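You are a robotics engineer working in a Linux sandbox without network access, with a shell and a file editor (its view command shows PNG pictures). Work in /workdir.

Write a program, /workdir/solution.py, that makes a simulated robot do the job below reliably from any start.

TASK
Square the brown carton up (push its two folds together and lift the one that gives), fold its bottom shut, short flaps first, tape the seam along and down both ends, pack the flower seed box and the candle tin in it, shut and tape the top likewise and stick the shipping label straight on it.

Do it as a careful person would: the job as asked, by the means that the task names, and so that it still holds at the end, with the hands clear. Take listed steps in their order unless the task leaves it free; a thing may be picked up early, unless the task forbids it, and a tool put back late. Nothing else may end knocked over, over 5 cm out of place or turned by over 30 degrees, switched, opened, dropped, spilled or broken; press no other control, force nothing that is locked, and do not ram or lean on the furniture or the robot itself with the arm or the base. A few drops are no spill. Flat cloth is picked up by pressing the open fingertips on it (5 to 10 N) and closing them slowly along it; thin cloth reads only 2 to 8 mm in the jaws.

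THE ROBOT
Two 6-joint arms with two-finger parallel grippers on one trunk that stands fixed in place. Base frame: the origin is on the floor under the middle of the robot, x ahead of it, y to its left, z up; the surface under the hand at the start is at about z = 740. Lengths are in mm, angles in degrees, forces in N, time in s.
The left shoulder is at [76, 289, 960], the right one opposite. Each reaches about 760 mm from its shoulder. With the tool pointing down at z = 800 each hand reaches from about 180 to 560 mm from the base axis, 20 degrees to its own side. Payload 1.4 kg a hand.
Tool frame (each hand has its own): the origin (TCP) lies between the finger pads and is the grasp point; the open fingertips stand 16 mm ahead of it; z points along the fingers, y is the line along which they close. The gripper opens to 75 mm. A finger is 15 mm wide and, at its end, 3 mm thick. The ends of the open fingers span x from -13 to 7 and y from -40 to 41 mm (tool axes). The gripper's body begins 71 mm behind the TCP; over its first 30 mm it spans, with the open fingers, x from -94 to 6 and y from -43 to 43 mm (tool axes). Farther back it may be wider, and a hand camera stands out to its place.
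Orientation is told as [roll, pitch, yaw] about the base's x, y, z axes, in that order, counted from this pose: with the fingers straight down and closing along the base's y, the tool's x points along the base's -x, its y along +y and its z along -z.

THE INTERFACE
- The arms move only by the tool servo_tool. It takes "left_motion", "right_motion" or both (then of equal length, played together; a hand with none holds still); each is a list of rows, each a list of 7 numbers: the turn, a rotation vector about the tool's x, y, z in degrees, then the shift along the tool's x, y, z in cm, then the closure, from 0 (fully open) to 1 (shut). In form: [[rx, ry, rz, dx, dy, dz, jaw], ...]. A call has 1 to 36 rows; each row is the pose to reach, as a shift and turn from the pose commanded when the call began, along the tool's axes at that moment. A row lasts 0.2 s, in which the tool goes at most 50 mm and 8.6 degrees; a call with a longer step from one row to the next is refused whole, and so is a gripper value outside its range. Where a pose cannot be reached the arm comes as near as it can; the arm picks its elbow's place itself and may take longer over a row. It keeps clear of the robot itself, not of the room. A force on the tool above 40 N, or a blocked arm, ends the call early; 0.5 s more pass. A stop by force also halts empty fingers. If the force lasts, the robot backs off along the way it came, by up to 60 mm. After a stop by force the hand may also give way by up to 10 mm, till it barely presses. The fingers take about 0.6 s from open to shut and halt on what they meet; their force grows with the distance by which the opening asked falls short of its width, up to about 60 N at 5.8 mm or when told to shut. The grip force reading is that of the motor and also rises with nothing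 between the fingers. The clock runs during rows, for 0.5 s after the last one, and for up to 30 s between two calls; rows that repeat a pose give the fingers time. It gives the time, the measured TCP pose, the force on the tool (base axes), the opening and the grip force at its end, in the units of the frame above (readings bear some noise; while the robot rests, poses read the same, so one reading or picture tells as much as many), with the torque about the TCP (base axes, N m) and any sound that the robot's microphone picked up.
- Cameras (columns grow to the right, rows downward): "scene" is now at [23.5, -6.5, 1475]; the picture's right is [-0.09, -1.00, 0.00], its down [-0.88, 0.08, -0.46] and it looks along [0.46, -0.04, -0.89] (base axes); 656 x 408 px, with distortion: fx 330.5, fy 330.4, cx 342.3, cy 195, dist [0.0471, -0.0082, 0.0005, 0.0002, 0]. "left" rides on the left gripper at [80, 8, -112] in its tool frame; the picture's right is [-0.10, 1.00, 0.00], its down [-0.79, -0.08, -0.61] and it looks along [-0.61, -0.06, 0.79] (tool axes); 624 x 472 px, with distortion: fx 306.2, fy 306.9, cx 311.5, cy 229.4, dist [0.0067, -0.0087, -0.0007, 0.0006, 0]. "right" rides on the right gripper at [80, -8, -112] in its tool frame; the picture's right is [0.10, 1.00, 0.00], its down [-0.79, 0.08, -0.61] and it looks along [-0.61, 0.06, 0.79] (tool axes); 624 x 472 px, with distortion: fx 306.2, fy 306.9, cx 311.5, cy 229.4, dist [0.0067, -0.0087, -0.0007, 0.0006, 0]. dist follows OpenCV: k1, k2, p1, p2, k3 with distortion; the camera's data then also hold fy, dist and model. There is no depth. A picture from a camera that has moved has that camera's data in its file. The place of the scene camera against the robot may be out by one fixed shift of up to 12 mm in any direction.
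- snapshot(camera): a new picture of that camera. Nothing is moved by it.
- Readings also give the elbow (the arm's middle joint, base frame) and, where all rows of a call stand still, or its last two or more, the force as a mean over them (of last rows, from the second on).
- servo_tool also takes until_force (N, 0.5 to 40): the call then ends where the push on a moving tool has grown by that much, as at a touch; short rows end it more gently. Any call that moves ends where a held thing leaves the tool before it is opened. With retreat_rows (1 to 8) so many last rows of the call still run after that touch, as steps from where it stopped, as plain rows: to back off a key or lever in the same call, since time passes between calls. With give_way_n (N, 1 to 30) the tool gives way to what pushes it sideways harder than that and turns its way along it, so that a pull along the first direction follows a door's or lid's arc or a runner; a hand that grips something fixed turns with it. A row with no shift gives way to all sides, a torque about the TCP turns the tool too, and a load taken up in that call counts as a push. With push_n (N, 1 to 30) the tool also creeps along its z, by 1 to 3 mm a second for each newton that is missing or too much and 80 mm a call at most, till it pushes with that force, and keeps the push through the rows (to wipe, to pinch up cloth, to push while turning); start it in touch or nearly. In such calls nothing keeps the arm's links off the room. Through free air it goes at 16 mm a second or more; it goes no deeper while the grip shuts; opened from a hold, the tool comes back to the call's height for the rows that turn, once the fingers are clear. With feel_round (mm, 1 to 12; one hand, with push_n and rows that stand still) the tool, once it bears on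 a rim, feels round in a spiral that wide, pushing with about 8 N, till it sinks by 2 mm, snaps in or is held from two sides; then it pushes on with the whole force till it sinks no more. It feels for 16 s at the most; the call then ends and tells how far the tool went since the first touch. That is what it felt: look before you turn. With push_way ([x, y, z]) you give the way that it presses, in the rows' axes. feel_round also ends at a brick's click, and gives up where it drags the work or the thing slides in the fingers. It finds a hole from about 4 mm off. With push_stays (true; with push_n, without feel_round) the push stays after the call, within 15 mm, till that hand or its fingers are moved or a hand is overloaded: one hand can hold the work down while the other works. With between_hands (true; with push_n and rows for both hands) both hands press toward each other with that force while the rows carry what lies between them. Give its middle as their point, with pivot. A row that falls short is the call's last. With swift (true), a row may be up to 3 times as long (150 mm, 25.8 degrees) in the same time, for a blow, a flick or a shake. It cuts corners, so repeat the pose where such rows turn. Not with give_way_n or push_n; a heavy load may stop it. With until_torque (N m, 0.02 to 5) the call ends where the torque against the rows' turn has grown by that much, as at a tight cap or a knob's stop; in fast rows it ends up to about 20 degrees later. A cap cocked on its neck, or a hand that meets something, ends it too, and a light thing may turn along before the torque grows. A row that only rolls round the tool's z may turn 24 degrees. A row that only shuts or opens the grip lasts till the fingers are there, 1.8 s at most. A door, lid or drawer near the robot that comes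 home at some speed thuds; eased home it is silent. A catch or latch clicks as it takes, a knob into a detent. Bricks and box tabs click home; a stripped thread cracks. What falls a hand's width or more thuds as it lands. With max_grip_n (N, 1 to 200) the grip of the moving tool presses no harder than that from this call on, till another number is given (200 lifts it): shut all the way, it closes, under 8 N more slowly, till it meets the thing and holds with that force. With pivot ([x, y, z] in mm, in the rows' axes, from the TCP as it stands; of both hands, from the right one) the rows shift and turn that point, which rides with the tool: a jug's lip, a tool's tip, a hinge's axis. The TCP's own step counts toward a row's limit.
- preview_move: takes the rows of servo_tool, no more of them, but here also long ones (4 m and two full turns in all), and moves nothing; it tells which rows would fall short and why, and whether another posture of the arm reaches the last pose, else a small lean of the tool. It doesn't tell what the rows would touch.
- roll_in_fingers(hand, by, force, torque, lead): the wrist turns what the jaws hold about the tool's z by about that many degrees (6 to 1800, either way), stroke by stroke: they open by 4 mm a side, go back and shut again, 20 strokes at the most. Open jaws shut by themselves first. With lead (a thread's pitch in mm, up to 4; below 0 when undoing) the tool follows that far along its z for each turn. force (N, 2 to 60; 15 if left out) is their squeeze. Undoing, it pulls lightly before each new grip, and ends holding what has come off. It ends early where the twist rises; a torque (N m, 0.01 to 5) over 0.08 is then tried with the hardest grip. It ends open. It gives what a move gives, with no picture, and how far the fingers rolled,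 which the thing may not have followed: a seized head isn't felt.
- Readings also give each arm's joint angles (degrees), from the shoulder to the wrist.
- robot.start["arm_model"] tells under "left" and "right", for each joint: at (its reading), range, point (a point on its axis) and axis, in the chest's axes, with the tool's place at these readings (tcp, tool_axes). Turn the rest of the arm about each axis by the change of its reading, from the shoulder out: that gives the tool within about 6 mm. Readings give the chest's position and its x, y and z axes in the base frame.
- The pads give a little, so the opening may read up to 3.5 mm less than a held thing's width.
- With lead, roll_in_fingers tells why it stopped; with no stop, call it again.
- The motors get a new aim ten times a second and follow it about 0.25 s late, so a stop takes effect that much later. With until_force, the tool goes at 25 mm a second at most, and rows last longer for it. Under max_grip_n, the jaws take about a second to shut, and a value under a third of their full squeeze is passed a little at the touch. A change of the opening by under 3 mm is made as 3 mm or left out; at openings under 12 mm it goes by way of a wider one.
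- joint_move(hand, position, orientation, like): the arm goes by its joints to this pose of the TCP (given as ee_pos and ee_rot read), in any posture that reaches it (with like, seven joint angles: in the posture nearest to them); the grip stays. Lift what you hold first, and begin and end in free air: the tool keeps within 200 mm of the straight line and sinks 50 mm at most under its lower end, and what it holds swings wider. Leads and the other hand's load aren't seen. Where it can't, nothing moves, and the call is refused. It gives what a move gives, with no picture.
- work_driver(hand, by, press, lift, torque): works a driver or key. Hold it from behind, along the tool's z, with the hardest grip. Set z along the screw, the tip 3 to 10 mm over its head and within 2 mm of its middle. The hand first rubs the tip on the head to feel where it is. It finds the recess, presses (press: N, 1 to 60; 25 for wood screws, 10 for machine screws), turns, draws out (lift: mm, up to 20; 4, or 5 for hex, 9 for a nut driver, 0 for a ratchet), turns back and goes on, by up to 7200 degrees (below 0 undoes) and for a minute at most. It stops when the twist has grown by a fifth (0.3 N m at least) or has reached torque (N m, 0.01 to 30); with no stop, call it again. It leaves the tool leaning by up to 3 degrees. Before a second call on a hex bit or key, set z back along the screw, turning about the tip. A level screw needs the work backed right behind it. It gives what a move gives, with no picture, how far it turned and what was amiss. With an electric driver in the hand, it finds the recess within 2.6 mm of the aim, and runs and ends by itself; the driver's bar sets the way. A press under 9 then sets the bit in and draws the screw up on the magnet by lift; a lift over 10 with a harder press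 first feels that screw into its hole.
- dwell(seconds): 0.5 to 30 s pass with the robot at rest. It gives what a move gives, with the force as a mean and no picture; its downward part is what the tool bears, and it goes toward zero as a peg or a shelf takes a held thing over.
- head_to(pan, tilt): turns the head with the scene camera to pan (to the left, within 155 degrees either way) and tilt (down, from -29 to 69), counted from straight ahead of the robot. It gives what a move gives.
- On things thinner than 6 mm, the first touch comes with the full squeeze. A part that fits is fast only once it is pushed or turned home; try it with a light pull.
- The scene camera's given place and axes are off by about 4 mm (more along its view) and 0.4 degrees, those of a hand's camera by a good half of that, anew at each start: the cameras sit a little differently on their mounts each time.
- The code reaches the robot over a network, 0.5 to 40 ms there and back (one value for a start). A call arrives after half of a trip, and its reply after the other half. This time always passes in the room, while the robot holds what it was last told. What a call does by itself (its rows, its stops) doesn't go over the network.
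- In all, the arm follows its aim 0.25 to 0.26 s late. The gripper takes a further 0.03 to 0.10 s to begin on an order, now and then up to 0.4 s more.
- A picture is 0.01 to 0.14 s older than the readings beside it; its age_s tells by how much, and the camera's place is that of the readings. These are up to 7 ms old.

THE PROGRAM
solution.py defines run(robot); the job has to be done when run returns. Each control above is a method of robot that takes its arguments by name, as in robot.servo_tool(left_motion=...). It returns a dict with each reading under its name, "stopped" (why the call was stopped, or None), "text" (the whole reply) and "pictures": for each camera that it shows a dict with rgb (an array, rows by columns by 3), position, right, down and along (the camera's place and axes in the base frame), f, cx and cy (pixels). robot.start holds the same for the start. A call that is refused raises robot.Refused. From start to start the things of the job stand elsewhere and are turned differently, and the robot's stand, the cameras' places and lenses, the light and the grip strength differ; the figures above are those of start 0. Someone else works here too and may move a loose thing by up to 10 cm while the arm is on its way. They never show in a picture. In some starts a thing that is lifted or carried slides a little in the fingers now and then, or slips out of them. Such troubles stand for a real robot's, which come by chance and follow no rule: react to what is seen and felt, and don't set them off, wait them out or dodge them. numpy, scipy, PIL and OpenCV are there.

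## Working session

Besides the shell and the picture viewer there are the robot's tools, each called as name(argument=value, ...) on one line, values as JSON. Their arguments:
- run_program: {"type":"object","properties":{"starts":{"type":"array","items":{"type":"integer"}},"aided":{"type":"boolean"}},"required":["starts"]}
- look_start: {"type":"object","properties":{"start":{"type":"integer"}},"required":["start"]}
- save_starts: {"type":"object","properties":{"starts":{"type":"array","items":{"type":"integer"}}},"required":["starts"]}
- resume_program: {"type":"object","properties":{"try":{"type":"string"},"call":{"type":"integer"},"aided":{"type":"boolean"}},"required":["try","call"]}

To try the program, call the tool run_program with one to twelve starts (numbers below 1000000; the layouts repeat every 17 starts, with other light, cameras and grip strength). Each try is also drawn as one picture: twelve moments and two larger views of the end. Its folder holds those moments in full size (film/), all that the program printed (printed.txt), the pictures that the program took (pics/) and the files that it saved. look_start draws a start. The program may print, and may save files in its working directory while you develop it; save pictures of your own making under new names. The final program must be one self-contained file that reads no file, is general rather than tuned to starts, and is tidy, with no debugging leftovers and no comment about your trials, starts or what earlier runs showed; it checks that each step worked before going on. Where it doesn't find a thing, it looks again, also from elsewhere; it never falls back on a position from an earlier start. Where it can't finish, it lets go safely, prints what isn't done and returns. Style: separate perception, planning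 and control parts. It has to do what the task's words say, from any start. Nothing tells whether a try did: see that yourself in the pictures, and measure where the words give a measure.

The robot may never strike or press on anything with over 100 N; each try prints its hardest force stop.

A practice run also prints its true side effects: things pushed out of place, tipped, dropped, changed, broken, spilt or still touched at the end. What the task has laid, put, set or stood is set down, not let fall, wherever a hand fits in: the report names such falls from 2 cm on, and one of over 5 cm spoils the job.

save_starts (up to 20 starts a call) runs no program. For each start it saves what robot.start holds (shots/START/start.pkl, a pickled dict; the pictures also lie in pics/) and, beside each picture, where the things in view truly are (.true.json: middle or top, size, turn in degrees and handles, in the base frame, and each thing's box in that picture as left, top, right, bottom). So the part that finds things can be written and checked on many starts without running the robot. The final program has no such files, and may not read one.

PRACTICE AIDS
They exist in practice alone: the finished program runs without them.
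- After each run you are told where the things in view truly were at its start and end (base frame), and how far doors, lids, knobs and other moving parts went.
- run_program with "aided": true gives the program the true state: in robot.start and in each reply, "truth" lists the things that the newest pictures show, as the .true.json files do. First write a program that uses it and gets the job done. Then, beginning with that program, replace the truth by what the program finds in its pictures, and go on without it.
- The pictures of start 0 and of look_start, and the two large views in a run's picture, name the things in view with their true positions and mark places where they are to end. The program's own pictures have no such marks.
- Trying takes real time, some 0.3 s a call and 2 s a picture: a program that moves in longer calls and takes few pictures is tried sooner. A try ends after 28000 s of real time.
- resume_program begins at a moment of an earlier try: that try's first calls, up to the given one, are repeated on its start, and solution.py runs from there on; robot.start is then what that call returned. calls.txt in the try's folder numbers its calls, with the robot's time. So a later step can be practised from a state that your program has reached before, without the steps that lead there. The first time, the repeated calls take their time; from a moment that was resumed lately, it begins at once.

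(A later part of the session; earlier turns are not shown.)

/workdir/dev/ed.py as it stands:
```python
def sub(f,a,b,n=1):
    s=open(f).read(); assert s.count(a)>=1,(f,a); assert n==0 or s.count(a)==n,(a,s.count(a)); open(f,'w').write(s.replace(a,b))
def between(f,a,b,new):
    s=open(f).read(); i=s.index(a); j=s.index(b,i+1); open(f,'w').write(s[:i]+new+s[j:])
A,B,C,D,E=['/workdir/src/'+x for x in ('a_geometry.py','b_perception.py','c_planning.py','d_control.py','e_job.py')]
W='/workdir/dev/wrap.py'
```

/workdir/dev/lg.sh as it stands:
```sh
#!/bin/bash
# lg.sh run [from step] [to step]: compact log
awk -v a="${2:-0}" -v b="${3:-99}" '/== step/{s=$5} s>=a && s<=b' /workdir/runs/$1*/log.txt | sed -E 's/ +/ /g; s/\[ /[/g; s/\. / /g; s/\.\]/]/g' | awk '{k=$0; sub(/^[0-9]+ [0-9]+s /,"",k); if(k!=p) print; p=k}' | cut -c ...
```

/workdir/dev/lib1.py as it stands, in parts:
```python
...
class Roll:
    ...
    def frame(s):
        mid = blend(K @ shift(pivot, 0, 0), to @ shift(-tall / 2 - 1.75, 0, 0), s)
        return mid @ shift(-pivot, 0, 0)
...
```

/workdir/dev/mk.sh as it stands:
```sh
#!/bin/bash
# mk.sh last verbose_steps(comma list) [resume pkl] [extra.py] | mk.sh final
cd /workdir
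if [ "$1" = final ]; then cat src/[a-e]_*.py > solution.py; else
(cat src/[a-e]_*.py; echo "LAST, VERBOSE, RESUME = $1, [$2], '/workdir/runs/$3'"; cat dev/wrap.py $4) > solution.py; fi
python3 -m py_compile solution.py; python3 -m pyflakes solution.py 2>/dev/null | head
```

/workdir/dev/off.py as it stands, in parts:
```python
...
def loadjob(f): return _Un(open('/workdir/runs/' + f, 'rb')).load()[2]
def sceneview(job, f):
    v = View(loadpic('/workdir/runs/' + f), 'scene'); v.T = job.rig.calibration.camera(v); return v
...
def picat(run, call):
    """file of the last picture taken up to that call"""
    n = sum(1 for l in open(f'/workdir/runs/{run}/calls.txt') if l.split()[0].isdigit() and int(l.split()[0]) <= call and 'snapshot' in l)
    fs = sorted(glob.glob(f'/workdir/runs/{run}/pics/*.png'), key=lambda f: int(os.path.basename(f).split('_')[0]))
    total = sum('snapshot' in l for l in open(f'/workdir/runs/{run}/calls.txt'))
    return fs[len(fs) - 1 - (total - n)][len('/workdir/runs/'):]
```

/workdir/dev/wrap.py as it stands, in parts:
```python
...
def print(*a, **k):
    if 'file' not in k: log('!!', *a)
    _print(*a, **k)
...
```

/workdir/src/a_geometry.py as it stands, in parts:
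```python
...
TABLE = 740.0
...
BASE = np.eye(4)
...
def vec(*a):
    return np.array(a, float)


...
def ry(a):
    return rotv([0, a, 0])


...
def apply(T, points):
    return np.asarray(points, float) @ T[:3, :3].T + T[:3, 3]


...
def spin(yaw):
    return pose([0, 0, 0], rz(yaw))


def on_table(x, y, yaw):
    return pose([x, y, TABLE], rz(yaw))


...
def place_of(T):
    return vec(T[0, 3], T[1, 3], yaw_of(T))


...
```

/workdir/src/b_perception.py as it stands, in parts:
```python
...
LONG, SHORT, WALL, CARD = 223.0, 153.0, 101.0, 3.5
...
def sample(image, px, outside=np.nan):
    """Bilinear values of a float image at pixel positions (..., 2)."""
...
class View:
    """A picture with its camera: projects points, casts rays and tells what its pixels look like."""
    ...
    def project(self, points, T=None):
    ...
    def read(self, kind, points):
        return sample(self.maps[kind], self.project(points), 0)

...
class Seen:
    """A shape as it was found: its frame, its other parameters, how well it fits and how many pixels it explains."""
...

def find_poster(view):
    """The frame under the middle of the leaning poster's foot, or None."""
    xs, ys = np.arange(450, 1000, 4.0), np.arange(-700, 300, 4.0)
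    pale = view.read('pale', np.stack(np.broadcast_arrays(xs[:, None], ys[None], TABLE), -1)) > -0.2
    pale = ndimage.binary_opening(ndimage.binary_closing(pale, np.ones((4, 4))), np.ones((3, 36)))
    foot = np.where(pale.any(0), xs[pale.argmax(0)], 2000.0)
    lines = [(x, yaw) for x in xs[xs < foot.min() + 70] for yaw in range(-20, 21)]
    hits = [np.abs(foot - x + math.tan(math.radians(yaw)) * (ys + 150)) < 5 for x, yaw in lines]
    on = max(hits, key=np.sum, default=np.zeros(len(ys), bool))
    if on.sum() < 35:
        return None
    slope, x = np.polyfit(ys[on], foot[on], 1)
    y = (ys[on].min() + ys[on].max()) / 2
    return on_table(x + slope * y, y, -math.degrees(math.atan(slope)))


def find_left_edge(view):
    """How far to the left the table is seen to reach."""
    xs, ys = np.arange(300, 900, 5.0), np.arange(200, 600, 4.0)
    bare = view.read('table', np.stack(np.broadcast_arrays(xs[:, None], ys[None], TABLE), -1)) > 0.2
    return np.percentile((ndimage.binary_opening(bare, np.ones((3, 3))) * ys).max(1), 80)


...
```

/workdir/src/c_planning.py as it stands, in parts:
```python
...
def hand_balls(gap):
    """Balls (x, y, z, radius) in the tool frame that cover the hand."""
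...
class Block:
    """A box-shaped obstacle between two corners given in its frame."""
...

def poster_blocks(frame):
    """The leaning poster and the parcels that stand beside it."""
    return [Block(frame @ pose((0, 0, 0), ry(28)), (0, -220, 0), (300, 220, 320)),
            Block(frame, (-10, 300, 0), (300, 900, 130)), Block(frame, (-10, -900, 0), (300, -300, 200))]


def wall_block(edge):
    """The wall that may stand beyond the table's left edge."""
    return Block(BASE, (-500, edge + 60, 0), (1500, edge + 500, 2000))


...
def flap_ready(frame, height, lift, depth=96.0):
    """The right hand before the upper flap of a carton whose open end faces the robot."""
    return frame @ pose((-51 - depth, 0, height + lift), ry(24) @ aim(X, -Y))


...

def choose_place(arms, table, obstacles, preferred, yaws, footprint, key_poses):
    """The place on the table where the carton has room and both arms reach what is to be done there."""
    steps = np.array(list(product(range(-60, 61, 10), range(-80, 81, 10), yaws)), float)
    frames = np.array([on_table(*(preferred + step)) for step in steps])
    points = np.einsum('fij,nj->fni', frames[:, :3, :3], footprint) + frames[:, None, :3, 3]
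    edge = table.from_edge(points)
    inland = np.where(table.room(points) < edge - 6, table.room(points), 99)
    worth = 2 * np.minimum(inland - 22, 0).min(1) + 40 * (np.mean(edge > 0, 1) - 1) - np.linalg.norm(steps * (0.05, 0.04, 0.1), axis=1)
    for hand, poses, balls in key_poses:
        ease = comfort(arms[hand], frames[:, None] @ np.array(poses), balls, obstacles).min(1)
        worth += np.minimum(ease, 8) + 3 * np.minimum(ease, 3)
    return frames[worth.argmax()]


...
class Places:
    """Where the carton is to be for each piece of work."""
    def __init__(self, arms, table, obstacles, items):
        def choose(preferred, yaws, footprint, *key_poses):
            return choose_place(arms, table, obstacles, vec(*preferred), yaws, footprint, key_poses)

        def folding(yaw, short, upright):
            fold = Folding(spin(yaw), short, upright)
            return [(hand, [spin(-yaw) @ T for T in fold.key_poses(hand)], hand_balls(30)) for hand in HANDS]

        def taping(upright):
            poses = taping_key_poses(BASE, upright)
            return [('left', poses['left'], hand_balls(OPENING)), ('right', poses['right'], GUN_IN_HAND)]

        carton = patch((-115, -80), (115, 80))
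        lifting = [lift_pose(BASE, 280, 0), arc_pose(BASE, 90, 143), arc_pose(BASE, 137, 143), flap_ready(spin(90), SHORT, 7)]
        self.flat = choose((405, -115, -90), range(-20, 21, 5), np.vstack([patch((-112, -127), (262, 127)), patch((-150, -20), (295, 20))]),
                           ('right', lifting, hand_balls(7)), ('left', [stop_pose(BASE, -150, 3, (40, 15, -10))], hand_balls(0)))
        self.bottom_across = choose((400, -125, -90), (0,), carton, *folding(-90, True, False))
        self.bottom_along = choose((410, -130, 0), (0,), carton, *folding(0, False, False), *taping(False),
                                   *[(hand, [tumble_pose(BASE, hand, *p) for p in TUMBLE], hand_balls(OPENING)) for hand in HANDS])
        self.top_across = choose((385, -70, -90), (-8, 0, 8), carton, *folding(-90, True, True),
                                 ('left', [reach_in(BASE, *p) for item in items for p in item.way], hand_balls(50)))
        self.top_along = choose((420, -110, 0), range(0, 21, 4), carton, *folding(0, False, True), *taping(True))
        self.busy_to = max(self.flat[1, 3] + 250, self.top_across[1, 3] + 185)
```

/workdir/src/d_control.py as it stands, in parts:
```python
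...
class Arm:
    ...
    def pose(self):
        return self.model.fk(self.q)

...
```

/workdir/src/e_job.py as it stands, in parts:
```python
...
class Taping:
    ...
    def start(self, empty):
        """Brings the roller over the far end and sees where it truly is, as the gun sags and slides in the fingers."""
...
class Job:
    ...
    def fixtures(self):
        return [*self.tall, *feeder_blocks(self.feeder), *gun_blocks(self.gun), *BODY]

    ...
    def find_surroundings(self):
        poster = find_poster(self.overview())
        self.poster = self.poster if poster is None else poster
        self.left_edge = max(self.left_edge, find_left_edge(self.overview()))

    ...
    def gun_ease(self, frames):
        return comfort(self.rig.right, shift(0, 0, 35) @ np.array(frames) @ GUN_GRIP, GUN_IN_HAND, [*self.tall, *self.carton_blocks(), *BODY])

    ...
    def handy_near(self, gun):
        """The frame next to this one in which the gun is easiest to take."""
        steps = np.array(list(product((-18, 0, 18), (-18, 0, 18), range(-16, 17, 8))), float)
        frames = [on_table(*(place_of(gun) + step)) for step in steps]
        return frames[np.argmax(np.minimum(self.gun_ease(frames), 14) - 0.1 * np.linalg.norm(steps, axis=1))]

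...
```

View /workdir/tmp/a.png

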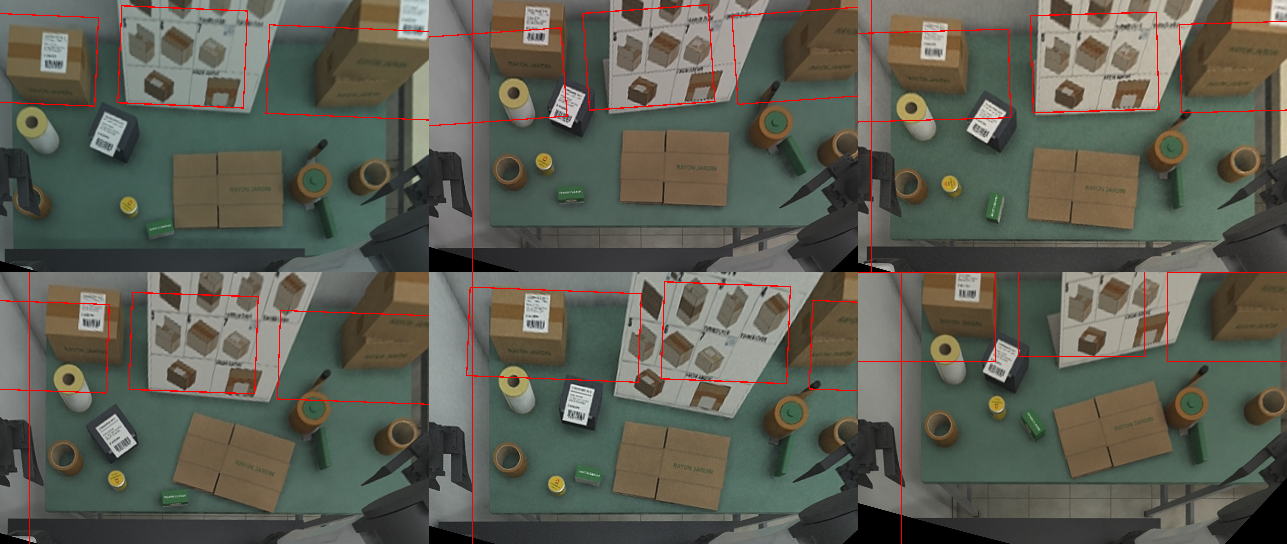

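```bash
cd /workdir; python3 - <<'E'
exec(open('dev/ed.py').read())
between(B,'def find_poster(','def find_left_edge(','''def find_poster(view):
    """The leaning poster, by where its paper meets the table; the frame lies under the middle of its foot."""
    red, blue, light = view.tones
    paper = np.float32((np.hypot(red - 0.22, blue - 0.08) < 0.13) & (light > -0.15) & (view.hidden == 0))
    foot = np.array(list(product((8, -8), range(-200, 201, 20), (0,))), float)
    beside = np.array(list(product((8, 20), (-235, -220, 220, 235), (0,))), float)
    places = np.array(list(product(range(520, 881, 5), range(-550, 101, 15), (0,))), float)
    best = Seen(None, (), -1.0)
    for yaw in range(-20, 21, 2):
        on = sample(paper, view.project(places[:, None] + apply(on_table(0, 0, yaw), np.vstack([foot, beside]))), 0)
        quality = on[:, :21].mean(1) - on[:, 21:42].mean(1) - 0.4 * on[:, 42:].mean(1)
        if quality.max() > best.quality:
            best = Seen(on_table(*places[quality.argmax(), :2], yaw), (), quality.max())
    return best


''')
between(C,'def poster_blocks(','def wall_block(','''def poster_blocks(frame):
    """The leaning poster and the parcels at the back of the table."""
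    return [Block(frame @ pose((0, 0, 0), ry(28)), (0, -220, 0), (300, 220, 320)),
            Block(BASE, (frame[0, 3] + 120, -1000, 0), (1200, 1000, TABLE + 200))]


''')
sub(E,"self.poster = self.poster if poster is None else poster","self.poster = poster.frame if poster.quality > 0.35 else self.poster")
sub(C,", flap_ready(spin(90), SHORT, 7)]","]")
sub(C,"def choose_place(arms, table, obstacles, preferred, yaws, footprint, key_poses):","def choose_place(arms, table, obstacles, preferred, nearer, yaws, footprint, key_poses):")
sub(C,"product(range(-60, 61, 10), range(-80, 81, 10), yaws)","product(range(-nearer, 61, 10), range(-80, 81, 10), yaws)")
sub(C,'''        def choose(preferred, yaws, footprint, *key_poses):
            return choose_place(arms, table, obstacles, vec(*preferred), yaws, footprint, key_poses)''','''        def choose(preferred, yaws, footprint, *key_poses, nearer=60):
            return choose_place(arms, table, obstacles, vec(*preferred), nearer, yaws, footprint, key_poses)''')
sub(C,"(40, 15, -10))], hand_balls(0)))","(40, 15, -10))], hand_balls(0)), nearer=10)")
E
cat > tmp/t.py <<'E'
exec(open('dev/off.py').read())
for st in range(17):
    d=pickle.load(open(f'shots/{st}/start.pkl','rb')); s=find_poster(View(d['pictures']['scene'],'scene')); print(st,place_of(s.frame),round(s.quality,2),end='; ')
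print()
for r in ('072_start17','072_start19','072_start21','072_start23','072_start30','071_start18'):
    j=loadjob(r+'/state3.pkl'); t=time.time(); s=find_poster(sceneview(j,picat(r,6))); j.poster=s.frame; P=Places(j.rig.arm,j.table,j.fixtures(),j.items)
    print(r,[place_of(getattr(P,k)).round().astype(int).tolist() for k in ('flat','bottom_across','bottom_along','top_across','top_along')],place_of(j.poster).round(),round(s.quality,2),place_of(j.gun).round(),j.gun_ease(j.gun).round(),place_of(j.handy_near(j.gun)).round(),j.gun_ease(j.handy_near(j.gun)).round())
E
python3 tmp/t.py
```

```text
0 [ 685. -100.   -4.] 0.68; 1 [ 760. -340.   14.] 0.94; 2 [ 660. -130.   18.] 0.47; 3 [ 705. -190.    4.] 0.76; 4 [ 650. -280.    2.] 0.47; 5 [ 775. -205.    8.] 0.54; 6 [ 635. -145.   -6.] 0.55; 7 [680. -70.  12.] 0.38; 8 [ 640. -295.    6.] 0.48; 9 [ 800. -265.    4.] 0.92; 10 [650. -55.   2.] 0.67; 11 [ 685. -175.   -6.] 0.96; 12 [ 735. -160.   -2.] 0.58; 13 [ 600. -235.  -12.] 0.67; 14 [ 755. -310.  -12.] 0.96; 15 [ 580. -265.  -20.] 0.33; 16 [ 550. -160.   -4.] 0.81; 
072_start17 [[405, -95, -80], [400, -125, -90], [420, -130, 0], [385, -60, -90], [420, -110, 12]] [ 665. -100.   -4.] 0.91 [ 356. -530.   17.] 12.0 [ 356. -530.   25.] 23.0
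072_start19 [[405, -115, -90], [400, -125, -90], [420, -130, 0], [385, -60, -90], [420, -110, 12]] [ 675. -295.    6.] 0.98 [ 553. -644.   31.] -4.0 [ 553. -626.   15.] 14.0
072_start21 [[395, -115, -95], [400, -125, -90], [420, -130, 0], [385, -70, -90], [420, -110, 12]] [ 650. -280.    2.] 0.95 [ 464. -521.    5.] 33.0 [ 464. -521.    5.] 33.0
072_start23 [[405, -195, -110], [400, -125, -90], [420, -130, 0], [365, -70, -90], [420, -110, 12]] [ 610. -175.   -6.] 0.95 [ 500. -525.   10.] 28.0 [ 500. -525.   10.] 28.0
072_start30 [[395, -175, -90], [400, -125, -90], [420, -140, 0], [385, -70, -90], [430, -160, 8]] [ 575. -310.  -10.] 0.93 [ 483. -668.  -12.] 23.0 [ 483. -668.  -12.] 23.0
071_start18 [[435, -115, -90], [400, -125, -90], [430, -130, 0], [395, -60, -90], [440, -120, 8]] [ 755. -355.   12.] 0.99 [ 516. -588.   10.] 21.0 [ 516. -588.   10.] 21.0
```

```bash
cd /workdir; dev/mk.sh 17 ""
```

```text
(no output)
```

run_program(starts=[19,30,20,22,24,25], aided=true)

```text
start 19: the program ran to its end; ended at 521 s after 399 calls; force stops 0; side effects: none; picture: runs/074_start19/film.png
truly, at the start (base frame, mm): brown carton middle [465.0, -229.0, 742.0], turned -93.0 degrees; flower seed box middle [363.0, 52.0, 760.0], turned -86.0 degrees; brown carton inside top [421.0, -227.0, 818.0], turned -93.0 degrees; candle tin middle [465.0, 140.0, 761.0], turned -118.0 degrees; shipping label middle [617.0, 58.0, 815.0], turned -114.0 degrees; brown carton left bottom flap middle [382.0, -190.0, 748.0], turned to 0.0 degrees (shut 90.0, open 0.0); brown carton front bottom flap middle [377.0, -225.0, 742.0], turned to 0.0 degrees (shut 90.0, open 0.0); brown carton left wall middle [467.0, -194.0, 748.0], turned to 2.0 degrees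 (shut 90.0, open 0.0); brown carton back bottom flap middle [370.0, -375.0, 751.0], turned to 0.0 degrees (shut 90.0, open 0.0); spare tape roll middle [435.0, 255.0, 764.0], turned -90.0 degrees; brown carton back wall middle [459.0, -379.0, 751.0], turned to 178.0 degrees (shut 90.0, open 0.0); brown carton left top flap middle [552.0, -198.0, 748.0], turned to 0.0 degrees (shut 90.0, open 0.0); brown carton front top flap middle [554.0, -233.0, 742.0], turned to 0.0 degrees (shut 90.0, open 0.0); brown carton back top flap middle [548.0, -383.0, 751.0], turned to 0.0 degrees (shut 90.0, open 0.0); label feeder middle [641.0, 48.0, 777.0], turned -114.0 degrees
truly, at the end (base frame, mm): brown carton middle [423.0, -55.0, 866.0], turned -179.0 degrees; flower seed box middle [325.0, 220.0, 760.0], turned -1.0 degrees; brown carton inside top [424.0, -132.0, 911.0], turned -179.0 degrees; candle tin middle [465.0, 140.0, 761.0], turned -118.0 degrees; shipping label middle [617.0, 58.0, 815.0], turned -114.0 degrees; spare tape roll middle [435.0, 255.0, 764.0], turned -90.0 degrees; brown carton back wall middle [422.0, -209.0, 866.0], turned to 91.6 degrees (shut 90.0, open 0.0); brown carton back bottom flap middle [421.0, -178.0, 940.0], turned to 52.9 degrees (shut 90.0, open 0.0); brown carton right wall middle [310.0, -134.0, 866.0], turned to 88.4 degrees (shut 90.0, open 0.0); brown carton right bottom flap middle [348.0, -134.0, 914.0], turned to 88.3 degrees (shut 90.0, open 0.0); brown carton back top flap middle [422.0, -208.0, 778.0], turned to 1.0 degrees (shut 90.0, open 0.0); brown carton front bottom flap middle [423.0, -86.0, 940.0], turned to 52.9 degrees (shut 90.0, open 0.0); green tape gun middle [556.0, -643.0, 769.0], turned 29.0 degrees
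truly, parts that move: brown carton left bottom flap turns from 90 (shut) to 0 (open) degrees: 0 at the start, 0 to 145.2 on the way, 88.3 at the end; brown carton front bottom flap turns from 90 (shut) to 0 (open) degrees: 0 at the start, -0.9 to 90.3 on the way, 52.9 at the end; brown carton left wall turns from 90 (shut) to 0 (open) degrees: 2 at the start, 2 to 135 on the way, 88.4 at the end; brown carton back bottom flap turns from 90 (shut) to 0 (open) degrees: 0 at the start, -14.2 to 90.3 on the way, 52.9 at the end; brown carton back wall turns from 90 (shut) to 0 (open) degrees: 178 at the start, 45 to 178 on the way, 91.6 at the end; brown carton left top flap turns from 90 (shut) to 0 (open) degrees: 0 at the start, 0 to 1.7 on the way, 1.3 at the end; brown carton front top flap turns from 90 (shut) to 0 (open) degrees: 0 at the start, 0 to 4.8 on the way, 1.1 at the end; brown carton back top flap turns from 90 (shut) to 0 (open) degrees: 0 at the start, -0.2 to 1.2 on the way, 1 at the end
[0:0] [1:6] [2:51] [3:51] trouble: the flower seed box has been moved
[4:105] [5:105] [6:131] [7:176] [8:229] [9:251] [10:395] trouble: the tape gun is out of reach
trouble: the tape gun is out of reach
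trouble: the tape gun is out of reach
trouble: the tape gun is out of reach
trouble: the tape gun is out of reach
not done: tape the bottom

start 30: the program ran to its end; ended at 500 s after 340 calls; force stops 0; side effects: none; picture: runs/074_start30/film.png
truly, at the start (base frame, mm): brown carton middle [389.0, -217.0, 742.0], turned -100.0 degrees; flower seed box middle [335.0, -7.0, 760.0], turned 78.0 degrees; brown carton inside top [345.0, -209.0, 818.0], turned -100.0 degrees; candle tin middle [301.0, 100.0, 761.0], turned -118.0 degrees; shipping label middle [536.0, 24.0, 815.0], turned -104.0 degrees; brown carton front bottom flap middle [301.0, -201.0, 742.0], turned to 0.0 degrees (shut 90.0, open 0.0); brown carton left bottom flap middle [312.0, -167.0, 748.0], turned to 0.0 degrees (shut 90.0, open 0.0); brown carton left wall middle [395.0, -182.0, 748.0], turned to 2.0 degrees (shut 90.0, open 0.0); brown carton back bottom flap middle [275.0, -348.0, 751.0], turned to 0.0 degrees (shut 90.0, open 0.0); brown carton back wall middle [362.0, -364.0, 751.0], turned to 178.0 degrees (shut 90.0, open 0.0); brown carton left top flap middle [479.0, -197.0, 748.0], turned to 0.0 degrees (shut 90.0, open 0.0); spare tape roll middle [385.0, 255.0, 764.0], turned -90.0 degrees; brown carton front top flap middle [476.0, -232.0, 742.0], turned to 0.0 degrees (shut 90.0, open 0.0); brown carton back top flap middle [450.0, -380.0, 751.0], turned to 0.0 degrees (shut 90.0, open 0.0); label feeder middle [561.0, 18.0, 777.0], turned -104.0 degrees; leaflet middle [674.0, -318.0, 873.0], turned -101.0 degrees
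truly, at the end (base frame, mm): brown carton middle [395.0, -181.0, 866.0], turned -69.0 degrees; flower seed box middle [402.0, 141.0, 760.0], turned -180.0 degrees; brown carton inside top [467.0, -153.0, 911.0], turned -69.0 degrees; candle tin middle [285.0, 201.0, 761.0], turned 90.0 degrees; shipping label middle [536.0, 24.0, 815.0], turned -104.0 degrees; spare tape roll middle [385.0, 255.0, 764.0], turned -90.0 degrees; brown carton front bottom flap middle [396.0, -180.0, 955.0], turned to 1.1 degrees (shut 90.0, open 0.0); brown carton right bottom flap middle [508.0, -261.0, 951.0], turned to -0.3 degrees (shut 90.0, open 0.0); green tape gun middle [486.0, -664.0, 769.0], turned -12.0 degrees; brown carton left bottom flap middle [428.0, -52.0, 951.0], turned to 0.4 degrees (shut 90.0, open 0.0); brown carton right wall middle [508.0, -260.0, 866.0], turned to 87.7 degrees (shut 90.0, open 0.0); brown carton left wall middle [428.0, -51.0, 866.0], turned to 87.7 degrees (shut 90.0, open 0.0); brown carton front top flap middle [396.0, -180.0, 778.0], turned to 1.2 degrees (shut 90.0, open 0.0)
truly, parts that move: brown carton front bottom flap turns from 90 (shut) to 0 (open) degrees: 0 at the start, 0 to 2.9 on the way, 1.1 at the end; brown carton left bottom flap turns from 90 (shut) to 0 (open) degrees: 0 at the start, 0 to 0.4 on the way, 0.4 at the end; brown carton left wall turns from 90 (shut) to 0 (open) degrees: 2 at the start, 2 to 135 on the way, 87.7 at the end; brown carton back bottom flap turns from 90 (shut) to 0 (open) degrees: 0 at the start, -13.6 to 6.3 on the way, -0.9 at the end; brown carton back wall turns from 90 (shut) to 0 (open) degrees: 178 at the start, 45 to 178 on the way, 92.3 at the end; brown carton left top flap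 turns from 90 (shut) to 0 (open) degrees: 0 at the start, 0 to 6.4 on the way, 1.2 at the end; brown carton front top flap turns from 90 (shut) to 0 (open) degrees: 0 at the start, 0 to 4.6 on the way, 1.2 at the end; brown carton back top flap turns from 90 (shut) to 0 (open) degrees: 0 at the start, -3 to 0 on the way, -0.4 at the end
[0:0] [1:6] [2:49] [3:49] [4:88] trouble: the candle tin has been moved
[5:136] [6:162] [7:209] [8:260] [9:286] trouble: the right hand is held up by something
trouble: the right hand is held up by something
trouble: the right hand is held up by something
trouble: the right hand is held up by something
trouble: the right hand is held up by something
not done: fold the bottom shut

start 20: the program ran to its end; ended at 391 s after 336 calls; force stops 0; side effects: none; picture: runs/074_start20/film.png
truly, at the start (base frame, mm): brown carton middle [471.0, -235.0, 742.0], turned -85.0 degrees; flower seed box middle [350.0, -44.0, 760.0], turned -15.0 degrees; brown carton inside top [427.0, -239.0, 818.0], turned -85.0 degrees; candle tin middle [468.0, 21.0, 761.0], turned -20.0 degrees; shipping label middle [577.0, -19.0, 815.0], turned -89.0 degrees; brown carton front bottom flap middle [383.0, -243.0, 742.0], turned to 0.0 degrees (shut 90.0, open 0.0); brown carton left bottom flap middle [383.0, -208.0, 748.0], turned to 0.0 degrees (shut 90.0, open 0.0); spare tape roll middle [385.0, 305.0, 764.0], turned -90.0 degrees; brown carton back bottom flap middle [396.0, -392.0, 751.0], turned to 0.0 degrees (shut 90.0, open 0.0); brown carton left wall middle [468.0, -200.0, 748.0], turned to 2.0 degrees (shut 90.0, open 0.0); brown carton back wall middle [485.0, -384.0, 751.0], turned to 178.0 degrees (shut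 90.0, open 0.0); brown carton left top flap middle [553.0, -192.0, 748.0], turned to 0.0 degrees (shut 90.0, open 0.0); brown carton front top flap middle [560.0, -227.0, 742.0], turned to 0.0 degrees (shut 90.0, open 0.0); brown carton back top flap middle [573.0, -376.0, 751.0], turned to 0.0 degrees (shut 90.0, open 0.0); spare printer roll middle [605.0, 275.0, 780.0], turned -90.0 degrees; label feeder middle [603.0, -19.0, 777.0], turned -89.0 degrees
truly, at the end (base frame, mm): brown carton middle [438.0, -166.0, 742.0], turned -101.0 degrees; flower seed box middle [346.0, 199.0, 760.0], turned 2.0 degrees; brown carton inside top [395.0, -157.0, 819.0], turned -101.0 degrees; candle tin middle [461.0, 215.0, 761.0], turned 147.0 degrees; shipping label middle [577.0, -19.0, 815.0], turned -89.0 degrees; brown carton back wall middle [409.0, -313.0, 751.0], turned to 178.0 degrees (shut 90.0, open 0.0); brown carton left bottom flap middle [362.0, -115.0, 748.0], turned to 0.3 degrees (shut 90.0, open 0.0); brown carton left wall middle [445.0, -131.0, 748.0], turned to 2.0 degrees (shut 90.0, open 0.0); brown carton back bottom flap middle [322.0, -296.0, 751.0], turned to 0.0 degrees (shut 90.0, open 0.0); brown carton back top flap middle [497.0, -330.0, 751.0], turned to 0.4 degrees (shut 90.0, open 0.0); brown carton front bottom flap middle [351.0, -149.0, 742.0], turned to 0.0 degrees (shut 90.0, open 0.0); brown carton left top flap middle [529.0, -148.0, 748.0], turned to 0.4 degrees (shut 90.0, open 0.0); brown carton front top flap middle [526.0, -183.0, 742.0], turned to -0.0 degrees (shut 90.0, open 0.0); label feeder middle [603.0, -19.0, 777.0], turned -89.0 degrees; green tape gun middle [496.0, -627.0, 769.0], turned 3.0 degrees; spare printer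 roll middle [605.0, 275.0, 780.0], turned -90.0 degrees
truly, parts that move: brown carton front bottom flap turns from 90 (shut) to 0 (open) degrees: 0 at the start, 0 to 0 on the way, 0 at the end; brown carton left bottom flap turns from 90 (shut) to 0 (open) degrees: 0 at the start, 0 to 0.4 on the way, 0.3 at the end; brown carton back bottom flap turns from 90 (shut) to 0 (open) degrees: 0 at the start, 0 to 0 on the way, 0 at the end; brown carton left wall turns from 90 (shut) to 0 (open) degrees: 2 at the start, 2 to 2 on the way, 2 at the end; brown carton back wall turns from 90 (shut) to 0 (open) degrees: 178 at the start, 178 to 178 on the way, 178 at the end; brown carton left top flap turns from 90 (shut) to 0 (open) degrees: 0 at the start, -1 to 0.4 on the way, 0.4 at the end; brown carton front top flap turns from 90 (shut) to 0 (open) degrees: 0 at the start, -0.1 to 0.8 on the way, -0 at the end; brown carton back top flap turns from 90 (shut) to 0 (open) degrees: 0 at the start, 0 to 0.5 on the way, 0.4 at the end
[0:0] [1:6] [2:53] [3:53] [4:92] [5:127] not done: bring the carton within reach

start 22: the program ran to its end; ended at 1375 s after 1320 calls; force stops 1, the hardest at 40 N; side effects: none; picture: runs/074_start22/film.png
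truly, at the start (base frame, mm): brown carton middle [475.0, -182.0, 742.0], turned -65.0 degrees; flower seed box middle [421.0, 6.0, 760.0], turned 166.0 degrees; brown carton inside top [435.0, -201.0, 818.0], turned -65.0 degrees; candle tin middle [580.0, 129.0, 761.0], turned 157.0 degrees; shipping label middle [657.0, -62.0, 815.0], turned -60.0 degrees; brown carton left bottom flap middle [383.0, -186.0, 748.0], turned to 0.0 degrees (shut 90.0, open 0.0); brown carton front bottom flap middle [395.0, -220.0, 742.0], turned to 0.0 degrees (shut 90.0, open 0.0); brown carton left wall middle [460.0, -150.0, 748.0], turned to 2.0 degrees (shut 90.0, open 0.0); spare tape roll middle [485.0, 255.0, 764.0], turned -90.0 degrees; brown carton left top flap middle [537.0, -114.0, 748.0], turned to 0.0 degrees (shut 90.0, open 0.0); brown carton back bottom flap middle [459.0, -355.0, 751.0], turned to 0.0 degrees (shut 90.0, open 0.0); brown carton front top flap middle [555.0, -144.0, 742.0], turned to 0.0 degrees (shut 90.0, open 0.0); brown carton back wall middle [539.0, -317.0, 751.0], turned to 178.0 degrees (shut 90.0, open 0.0); brown carton back top flap middle [620.0, -279.0, 751.0], turned to 0.0 degrees (shut 90.0, open 0.0)
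truly, at the end (base frame, mm): brown carton middle [469.0, -207.0, 792.0], turned -165.0 degrees; candle tin middle [430.0, -120.0, 766.0], turned 4.0 degrees; shipping label middle [657.0, -62.0, 815.0], turned -60.0 degrees; spare tape roll middle [485.0, 255.0, 764.0], turned -90.0 degrees; brown carton right wall middle [341.0, -161.0, 792.0], turned to 89.3 degrees (shut 90.0, open 0.0); brown carton right top flap middle [378.0, -151.0, 839.0], turned to 90.0 degrees (shut 90.0, open 0.0)
truly, parts that move: brown carton left bottom flap turns from 90 (shut) to 0 (open) degrees: 0 at the start, 0 to 145.1 on the way, 89.7 at the end; brown carton front bottom flap turns from 90 (shut) to 0 (open) degrees: 0 at the start, -1.1 to 90.3 on the way, 90.1 at the end; brown carton left wall turns from 90 (shut) to 0 (open) degrees: 2 at the start, 2 to 135 on the way, 89.3 at the end; brown carton left top flap turns from 90 (shut) to 0 (open) degrees: 0 at the start, 0 to 147.7 on the way, 90 at the end; brown carton back bottom flap turns from 90 (shut) to 0 (open) degrees: 0 at the start, -13.2 to 90.3 on the way, 90.1 at the end; brown carton front top flap turns from 90 (shut) to 0 (open) degrees: 0 at the start, 0 to 90.3 on the way, 90.3 at the end; brown carton back wall turns from 90 (shut) to 0 (open) degrees: 178 at the start, 45 to 178 on the way, 90.7 at the end; brown carton back top flap turns from 90 (shut) to 0 (open) degrees: 0 at the start, -0.8 to 90.3 on the way, 90.3 at the end
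[0:0] [1:6] [2:52] [3:52] [4:91] [5:132] [6:158] [7:204] [8:253] [9:277] [10:453] trouble: stopped in row 6 (right hand): the held thing left the tool
[11:703] [12:771] [13:819] [14:861] [15:999] trouble: stopped in row 1 (right hand): the force on the tool passed its limit at 40 N (the readings are from after the stop)
[16:1207] trouble: the right hand is held up by something
trouble: the right hand is held up by something
trouble: the right hand is held up by something
trouble: the right hand is held up by something
trouble: the right hand is held up by something
not done: stick the label on

start 24: the program ran to its end; ended at 1375 s after 1273 calls; force stops 0; side effects: none; picture: runs/074_start24/film.png
truly, at the start (base frame, mm): brown carton middle [439.0, -166.0, 742.0], turned -104.0 degrees; flower seed box middle [393.0, 54.0, 760.0], turned -5.0 degrees; brown carton inside top [396.0, -155.0, 818.0], turned -104.0 degrees; candle tin middle [365.0, 161.0, 761.0], turned 73.0 degrees; shipping label middle [621.0, 59.0, 815.0], turned -82.0 degrees; brown carton front bottom flap middle [353.0, -144.0, 742.0], turned to 0.0 degrees (shut 90.0, open 0.0); brown carton left bottom flap middle [365.0, -111.0, 748.0], turned to 0.0 degrees (shut 90.0, open 0.0); brown carton back bottom flap middle [315.0, -289.0, 751.0], turned to 0.0 degrees (shut 90.0, open 0.0); spare tape roll middle [435.0, 305.0, 764.0], turned -90.0 degrees; brown carton left wall middle [447.0, -132.0, 748.0], turned to 2.0 degrees (shut 90.0, open 0.0); brown carton back wall middle [401.0, -311.0, 751.0], turned to 178.0 degrees (shut 90.0, open 0.0); brown carton left top flap middle [530.0, -153.0, 748.0], turned to 0.0 degrees (shut 90.0, open 0.0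); brown carton front top flap middle [525.0, -188.0, 742.0], turned to 0.0 degrees (shut 90.0, open 0.0); brown carton back top flap middle [487.0, -333.0, 751.0], turned to 0.0 degrees (shut 90.0, open 0.0); label feeder middle [646.0, 63.0, 777.0], turned -82.0 degrees; spare printer roll middle [655.0, 275.0, 780.0], turned -90.0 degrees
truly, at the end (base frame, mm): brown carton middle [436.0, -185.0, 792.0], turned -166.0 degrees; candle tin middle [399.0, -95.0, 766.0], turned -91.0 degrees; shipping label middle [417.0, -145.0, 845.0], turned -76.0 degrees; spare tape roll middle [451.0, 300.0, 764.0], turned -91.0 degrees; brown carton back wall middle [395.0, -37.0, 792.0], turned to 91.5 degrees (shut 90.0, open 0.0); green tape gun middle [531.0, -651.0, 769.0], turned -8.0 degrees; brown carton back top flap middle [404.0, -74.0, 843.0], turned to 90.2 degrees (shut 90.0, open 0.0); brown carton right wall middle [307.0, -138.0, 792.0], turned to 88.5 degrees (shut 90.0, open 0.0); brown carton right top flap middle [344.0, -128.0, 839.0], turned to 90.0 degrees (shut 90.0, open 0.0)
truly, parts that move: brown carton front bottom flap turns from 90 (shut) to 0 (open) degrees: 0 at the start, -0.6 to 90.3 on the way, 90 at the end; brown carton left bottom flap turns from 90 (shut) to 0 (open) degrees: 0 at the start, 0 to 145.4 on the way, 89.7 at the end; brown carton back bottom flap turns from 90 (shut) to 0 (open) degrees: 0 at the start, -11 to 90.3 on the way, 90 at the end; brown carton left wall turns from 90 (shut) to 0 (open) degrees: 2 at the start, 2 to 135 on the way, 88.5 at the end; brown carton back wall turns from 90 (shut) to 0 (open) degrees: 178 at the start, 45 to 178 on the way, 91.5 at the end; brown carton left top flap turns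 from 90 (shut) to 0 (open) degrees: 0 at the start, 0 to 148 on the way, 90 at the end; brown carton front top flap turns from 90 (shut) to 0 (open) degrees: 0 at the start, -0.3 to 90.3 on the way, 90.3 at the end; brown carton back top flap turns from 90 (shut) to 0 (open) degrees: 0 at the start, -0.9 to 90.3 on the way, 90.2 at the end
[0:0] [1:6] [2:51] [3:51] trouble: stopped in row 7 (left hand): the held thing left the tool
[4:123] [5:123] [6:149] [7:194] [8:247] [9:269] [10:435] [11:604] [12:674] trouble: the left hand has come down on something
trouble: the left hand has come down on something
[13:768] [14:812] [15:964] [16:1129] trouble: stopped in row 17 (right hand): the held thing left the tool
end [1273, 1375.0]

start 25: the program ran to its end; ended at 1198 s after 1140 calls; force stops 0; side effects: none; picture: runs/074_start25/film.png
truly, at the start (base frame, mm): brown carton middle [419.0, -165.0, 742.0], turned -86.0 degrees; flower seed box middle [402.0, 94.0, 760.0], turned 97.0 degrees; brown carton inside top [374.0, -168.0, 818.0], turned -86.0 degrees; candle tin middle [395.0, 254.0, 761.0], turned -19.0 degrees; shipping label middle [572.0, 125.0, 815.0], turned -81.0 degrees; brown carton left bottom flap middle [332.0, -136.0, 748.0], turned to 0.0 degrees (shut 90.0, open 0.0); brown carton front bottom flap middle [330.0, -171.0, 742.0], turned to 0.0 degrees (shut 90.0, open 0.0); brown carton left wall middle [417.0, -130.0, 748.0], turned to 2.0 degrees (shut 90.0, open 0.0); brown carton back bottom flap middle [340.0, -321.0, 751.0], turned to 0.0 degrees (shut 90.0, open 0.0); spare tape roll middle [435.0, 355.0, 764.0], turned -90.0 degrees; label feeder middle [598.0, 129.0, 777.0], turned -81.0 degrees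; brown carton back wall middle [429.0, -315.0, 751.0], turned to 178.0 degrees (shut 90.0, open 0.0); brown carton left top flap middle [501.0, -124.0, 748.0], turned to 0.0 degrees (shut 90.0, open 0.0); brown carton front top flap middle [508.0, -159.0, 742.0], turned to 0.0 degrees (shut 90.0, open 0.0); brown carton back top flap middle [517.0, -309.0, 751.0], turned to 0.0 degrees (shut 90.0, open 0.0); spare printer roll middle [655.0, 325.0, 780.0], turned -90.0 degrees
truly, at the end (base frame, mm): brown carton middle [439.0, -186.0, 792.0], turned -167.0 degrees; shipping label middle [415.0, -81.0, 845.0], turned -76.0 degrees; spare tape roll middle [435.0, 355.0, 764.0], turned -90.0 degrees; green tape gun middle [499.0, -602.0, 769.0], turned 3.0 degrees; brown carton back wall middle [402.0, -37.0, 792.0], turned to 91.1 degrees (shut 90.0, open 0.0); brown carton right wall middle [311.0, -136.0, 792.0], turned to 88.8 degrees (shut 90.0, open 0.0); brown carton right top flap middle [348.0, -127.0, 839.0], turned to 90.0 degrees (shut 90.0, open 0.0); brown carton back top flap middle [410.0, -74.0, 843.0], turned to 90.3 degrees (shut 90.0, open 0.0)
truly, parts that move: brown carton left bottom flap turns from 90 (shut) to 0 (open) degrees: 0 at the start, 0 to 145.9 on the way, 89.7 at the end; brown carton front bottom flap turns from 90 (shut) to 0 (open) degrees: 0 at the start, -0.5 to 90.3 on the way, 90 at the end; brown carton left wall turns from 90 (shut) to 0 (open) degrees: 2 at the start, 2 to 135 on the way, 88.8 at the end; brown carton back bottom flap turns from 90 (shut) to 0 (open) degrees: 0 at the start, -12.7 to 90.3 on the way, 90 at the end; brown carton back wall turns from 90 (shut) to 0 (open) degrees: 178 at the start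, 45 to 178 on the way, 91.1 at the end; brown carton left top flap turns from 90 (shut) to 0 (open) degrees: 0 at the start, 0 to 149.6 on the way, 90.8 at the end; brown carton front top flap turns from 90 (shut) to 0 (open) degrees: 0 at the start, -1.5 to 90.4 on the way, 90.3 at the end; brown carton back top flap turns from 90 (shut) to 0 (open) degrees: 0 at the start, -1.1 to 90.3 on the way, 90.3 at the end
[0:0] [1:6] [2:51] [3:51] [4:86] [5:86] [6:112] [7:158] [8:205] [9:225] [10:393] [11:562] [12:628] [13:674] [14:723] [15:863] [16:1033] end [1140, 1197.7]
```

```bash
cd /workdir; dev/lg.sh 074_start30 8 9 | head -14; dev/lg.sh 074_start20 2 2 | tail -1;  dev/lg.sh 074_start20 5 5 | grep find | cut -d' ' -f5-7 | tr '\n' ';'; echo; dev/lg.sh 074_start22 10 10 | grep -E "gun|!!|STOP|HEARD|roller|length"; dev/lg.sh 074_start22 15 15 | grep -B6 -A3 STOP;  dev/lg.sh 074_start22 16 16 | head -12
```

```text
260 351s == step 8 stand it bottom up
260 351s find carton [404.4 -199.4 -6.7] [93] q0.90
260 351s observe lying
271 367s pic w=93 c[406, -196, 742] y-96 t0
271 367s refit q0.87 d1
275 374s grip right 3.4
286 391s pic w=88 c[395, -181, 866] y-69 t90
286 391s find carton [468.6 -158.2 -68.9] [88 3 3 -2] q0.87
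286 391s observe inverted
286 391s == step 9 fold the bottom shut
286 391s find carton [468.6 -158.2 -68.8] [88 3 3 -2] q0.87
290 403s settle ('right', '397,-186,1028', 'lag', '-15,-8,1', '27,22,68,87,92,-86')
290 403s !! trouble: the right hand is held up by something
297 413s pic w=88 c[395, -181, 866] y-69 t90
53 72s plan_places [[405, -115, -90], [400, -125, -90], [420, -140, 0], [375, -60, -90], [430, -140, 8]]
[470.7 -235.4 -85;[443 -180.6 -93.5];[439.9 -176.3 -95.8];[437.9 -172 -98.1];[437.4 -170.2 -99.1];[437.4 -167.8 -100.3];[437.1 -167.1 -100.7];[437.3 -166.9 -100.8];[437.7 -166.2 -101.2];
453 565s find tape gun [594.3 -657.2 3.1] [] q0.72
463 575s approach right tape gun [599.3 -657.6 3.3]
490 593s find tape gun [573.8 -657.3 -13.2] [] q0.71
496 601s approach right tape gun [578.5 -659.4 -12.2]
516 614s STOP stopped in row 6 (right hand): the held thing left the tool; the commanded pose is now the measured one
517 614s !! trouble: stopped in row 6 (right hand): the held thing left the tool
526 622s find tape gun [556.4 -638.9 -16.8] [] q0.71
532 630s approach right tape gun [562 -641.6 -15.8]
565 662s roller off [-1.2 -4.6 -0.2]
703 767s tape length 67
703 767s find tape gun [571.1 -653.2 -12.3] [] q0.72
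999 1082s == step 15 tape the top
999 1082s find carton [429.1 -130.9 9.2] [92 87 49 54] q0.92
999 1082s find tape gun [570.9 -653.1 -12.1] [] q0.71
1009 1092s refit q0.74 d9
1009 1092s approach right tape gun [577.8 -655.7 -11.3]
1015 1095s refit q0.67 d9
1023 1099s STOP stopped in row 1 (right hand): the force on the tool passed its limit at 40 N (the readings are from after the stop); the commanded pose is now the me
1024 1100s !! trouble: stopped in row 1 (right hand): the force on the tool passed its limit at 40 N (the readings are from after the stop)
1031 1106s pic FT=53 RT=89 w=89 c[446, -206, 792] y-171 t90
1031 1106s find carton [429.1 -131 9.3] [92 87 49 54] q0.91
1207 1247s == step 16 stick the label on
1207 1247s find carton [430.2 -130.9 9 ] [92 88 79 89] q0.94
1207 1247s find shipping label [651.4 -62.2 31.8] [] q0.90 true [657 -62 -60]
1217 1262s refit q0.91 d14
1217 1262s approach right shipping label [662.8 -63.6 30.5]
1221 1265s settle ('right', '593,-105,821', 'lag', '-13,-5,-35', '11,47,105,-36,72,84')
1221 1265s !! trouble: the right hand is held up by something
1228 1272s pic RT=90 w=89 c[449, -206, 792] y-170 t90
1228 1272s find carton [432.5 -130.3 9.3] [92 88 79 89] q0.95
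1230 1276s pic RT=90 w=89 c[449, -206, 792] y-170 t90
1235 1282s find shipping label [649.2 -64.4 32 ] [] q0.85 true [657 -62 -60]
1241 1290s refit q0.93 d17
```

```bash
cd /workdir; dev/lg.sh 074_start24 3 3 | grep -v pic; dev/lg.sh 074_start24 12 12 | grep -vE "pic|carton|observe"; dev/lg.sh 074_start24 16 16 | grep -vE "observe"; dev/lg.sh 074_start30 4 4 | grep -v pic | head -9; grep -h held_up runs/074*/log.txt | cut -d' ' -f4 | tr '\n' ' '
```

```text
51 79s == step 3 set the flower seed box aside
51 79s find flower seed box [393.2 56.6 -5.6] [] q0.88 true [393 54 -5]
51 79s best_grip left flower seed box 16.0
51 79s best_grip right flower seed box 13.3
62 116s refit q0.88 d3
62 116s approach left flower seed box [392.7 53.8 -5.5]
68 120s refit q0.88 d2
74 126s grip left 41.3
76 129s STOP stopped in row 7 (left hand): the held thing left the tool; the commanded pose is now the measured one
77 130s !! trouble: stopped in row 7 (left hand): the held thing left the tool
86 138s find flower seed box [435.3 55.1 -5.9] [] q0.85 true [435 53 -4]
86 138s best_grip left flower seed box 10.2
86 138s best_grip right flower seed box 14.2
92 144s refit q0.86 d4
92 144s approach left flower seed box [434.1 52.6 -5.3]
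96 146s refit q0.86 d2
102 152s grip left 41.3
123 176s find flower seed box [328 281.3 60.7] [] q0.87 true [326 279 -119]
123 176s best_grip left flower seed box 15.3
674 785s == step 12 pack the flower seed box
674 785s find flower seed box [326.9 279.2 60.5] [] q0.86 true [326 279 -119]
674 785s best_grip left flower seed box 15.3
684 797s refit q0.75 d59
690 805s refit q0.68 d2
690 805s approach left flower seed box [349.3 330.2 60.9]
694 808s refit q0.66 d1
696 809s !! trouble: the left hand has come down on something
703 815s find flower seed box [356.3 327.5 60.5] [] q0.81 true [356 329 -119]
703 815s best_grip left flower seed box 10.0
709 822s refit q0.72 d7
709 822s approach left flower seed box [350 329.1 60.7]
715 825s refit q0.69 d2
717 826s !! trouble: the left hand has come down on something
724 832s find flower seed box [355.8 326.9 60.6] [] q0.81 true [356 329 -119]
724 832s best_grip left flower seed box 10.6
728 839s refit q0.75 d7
728 839s approach left flower seed box [349.7 331.1 60.7]
734 842s refit q0.73 d1
740 849s grip left 41.6
753 864s refit q0.91 d1
755 866s held_up 2,-1,-1
757 868s held_up 2,0,1
761 871s held_up 3,2,-5
1129 1226s == step 16 stick the label on
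1129 1226s find carton [411.7 -112.3 13.3] [92 87 88 87] q0.95
1129 1226s find shipping label [620 58.8 8.1] [] q0.94 true [621 59 -82]
1140 1242s refit q0.74 d17
1140 1242s approach right shipping label [634.5 67.4 7.9]
1152 1251s grip right 6.5
1154 1255s STOP stopped in row 17 (right hand): the held thing left the tool; the commanded pose is now the measured one
1155 1256s !! trouble: stopped in row 17 (right hand): the held thing left the tool
1162 1266s pic BT=90 RT=90 w=88 c[434, -186, 792] y-166 t90
1162 1266s find carton [411.4 -112.2 13.3] [92 88 79 86] q0.96
1162 1266s find shipping label [577.1 45.1 14.6] [] q0.92 true [579 46 -75]
1172 1280s refit q0.82 d10
1172 1280s approach right shipping label [583.7 52.6 14.7]
1182 1288s grip right 0.5
1187 1300s pic BT=90 FT=90 LT=90 RT=90 w=88 c[434, -186, 792] y-166 t90
1187 1300s find carton [412.1 -112.4 13.4] [92 87 80 87] q0.96
1196 1311s pic BT=90 FT=90 LT=90 RT=90 w=88 c[434, -186, 792] y-166 t90
1273 1375s pic BT=90 RT=90 w=88 c[436, -185, 792] y-166 t90
1273 1375s find carton [413.2 -111.3 13.3] [92 92 80 85] q0.68
1273 1375s !! end [1273, 1375.0]
88 130s == step 4 set the candle tin aside
88 130s find candle tin [295.3 100.4 10.9] [] q0.83 true [301 100 -118]
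88 130s best_grip left candle tin 16.0
88 130s best_grip right candle tin 10.7
94 135s refit q-0.70 d274
94 135s !! trouble: the candle tin has been moved
101 141s find candle tin [267.8 45.3 11.3] [] q0.85 true [273 45 -119]
101 141s best_grip left candle tin 15.3
101 141s best_grip right candle tin 15.3
0,0,0 1,-1,-6 1,1,-5 0,0,-5 -4,2,-7 -4,4,-7 -5,5,-8 -3,1,-4 2,-1,-1 2,0,1 2,0,1 3,2,-5 0,0,-7 -2,1,-6 -3,4,-6 1,-1,-4 -1,-1,-4 -1,1,-4 -1,2,-4 -2,1,-5 3,0,0 0,2,-5 0,4,-3 0,3,-3 
```

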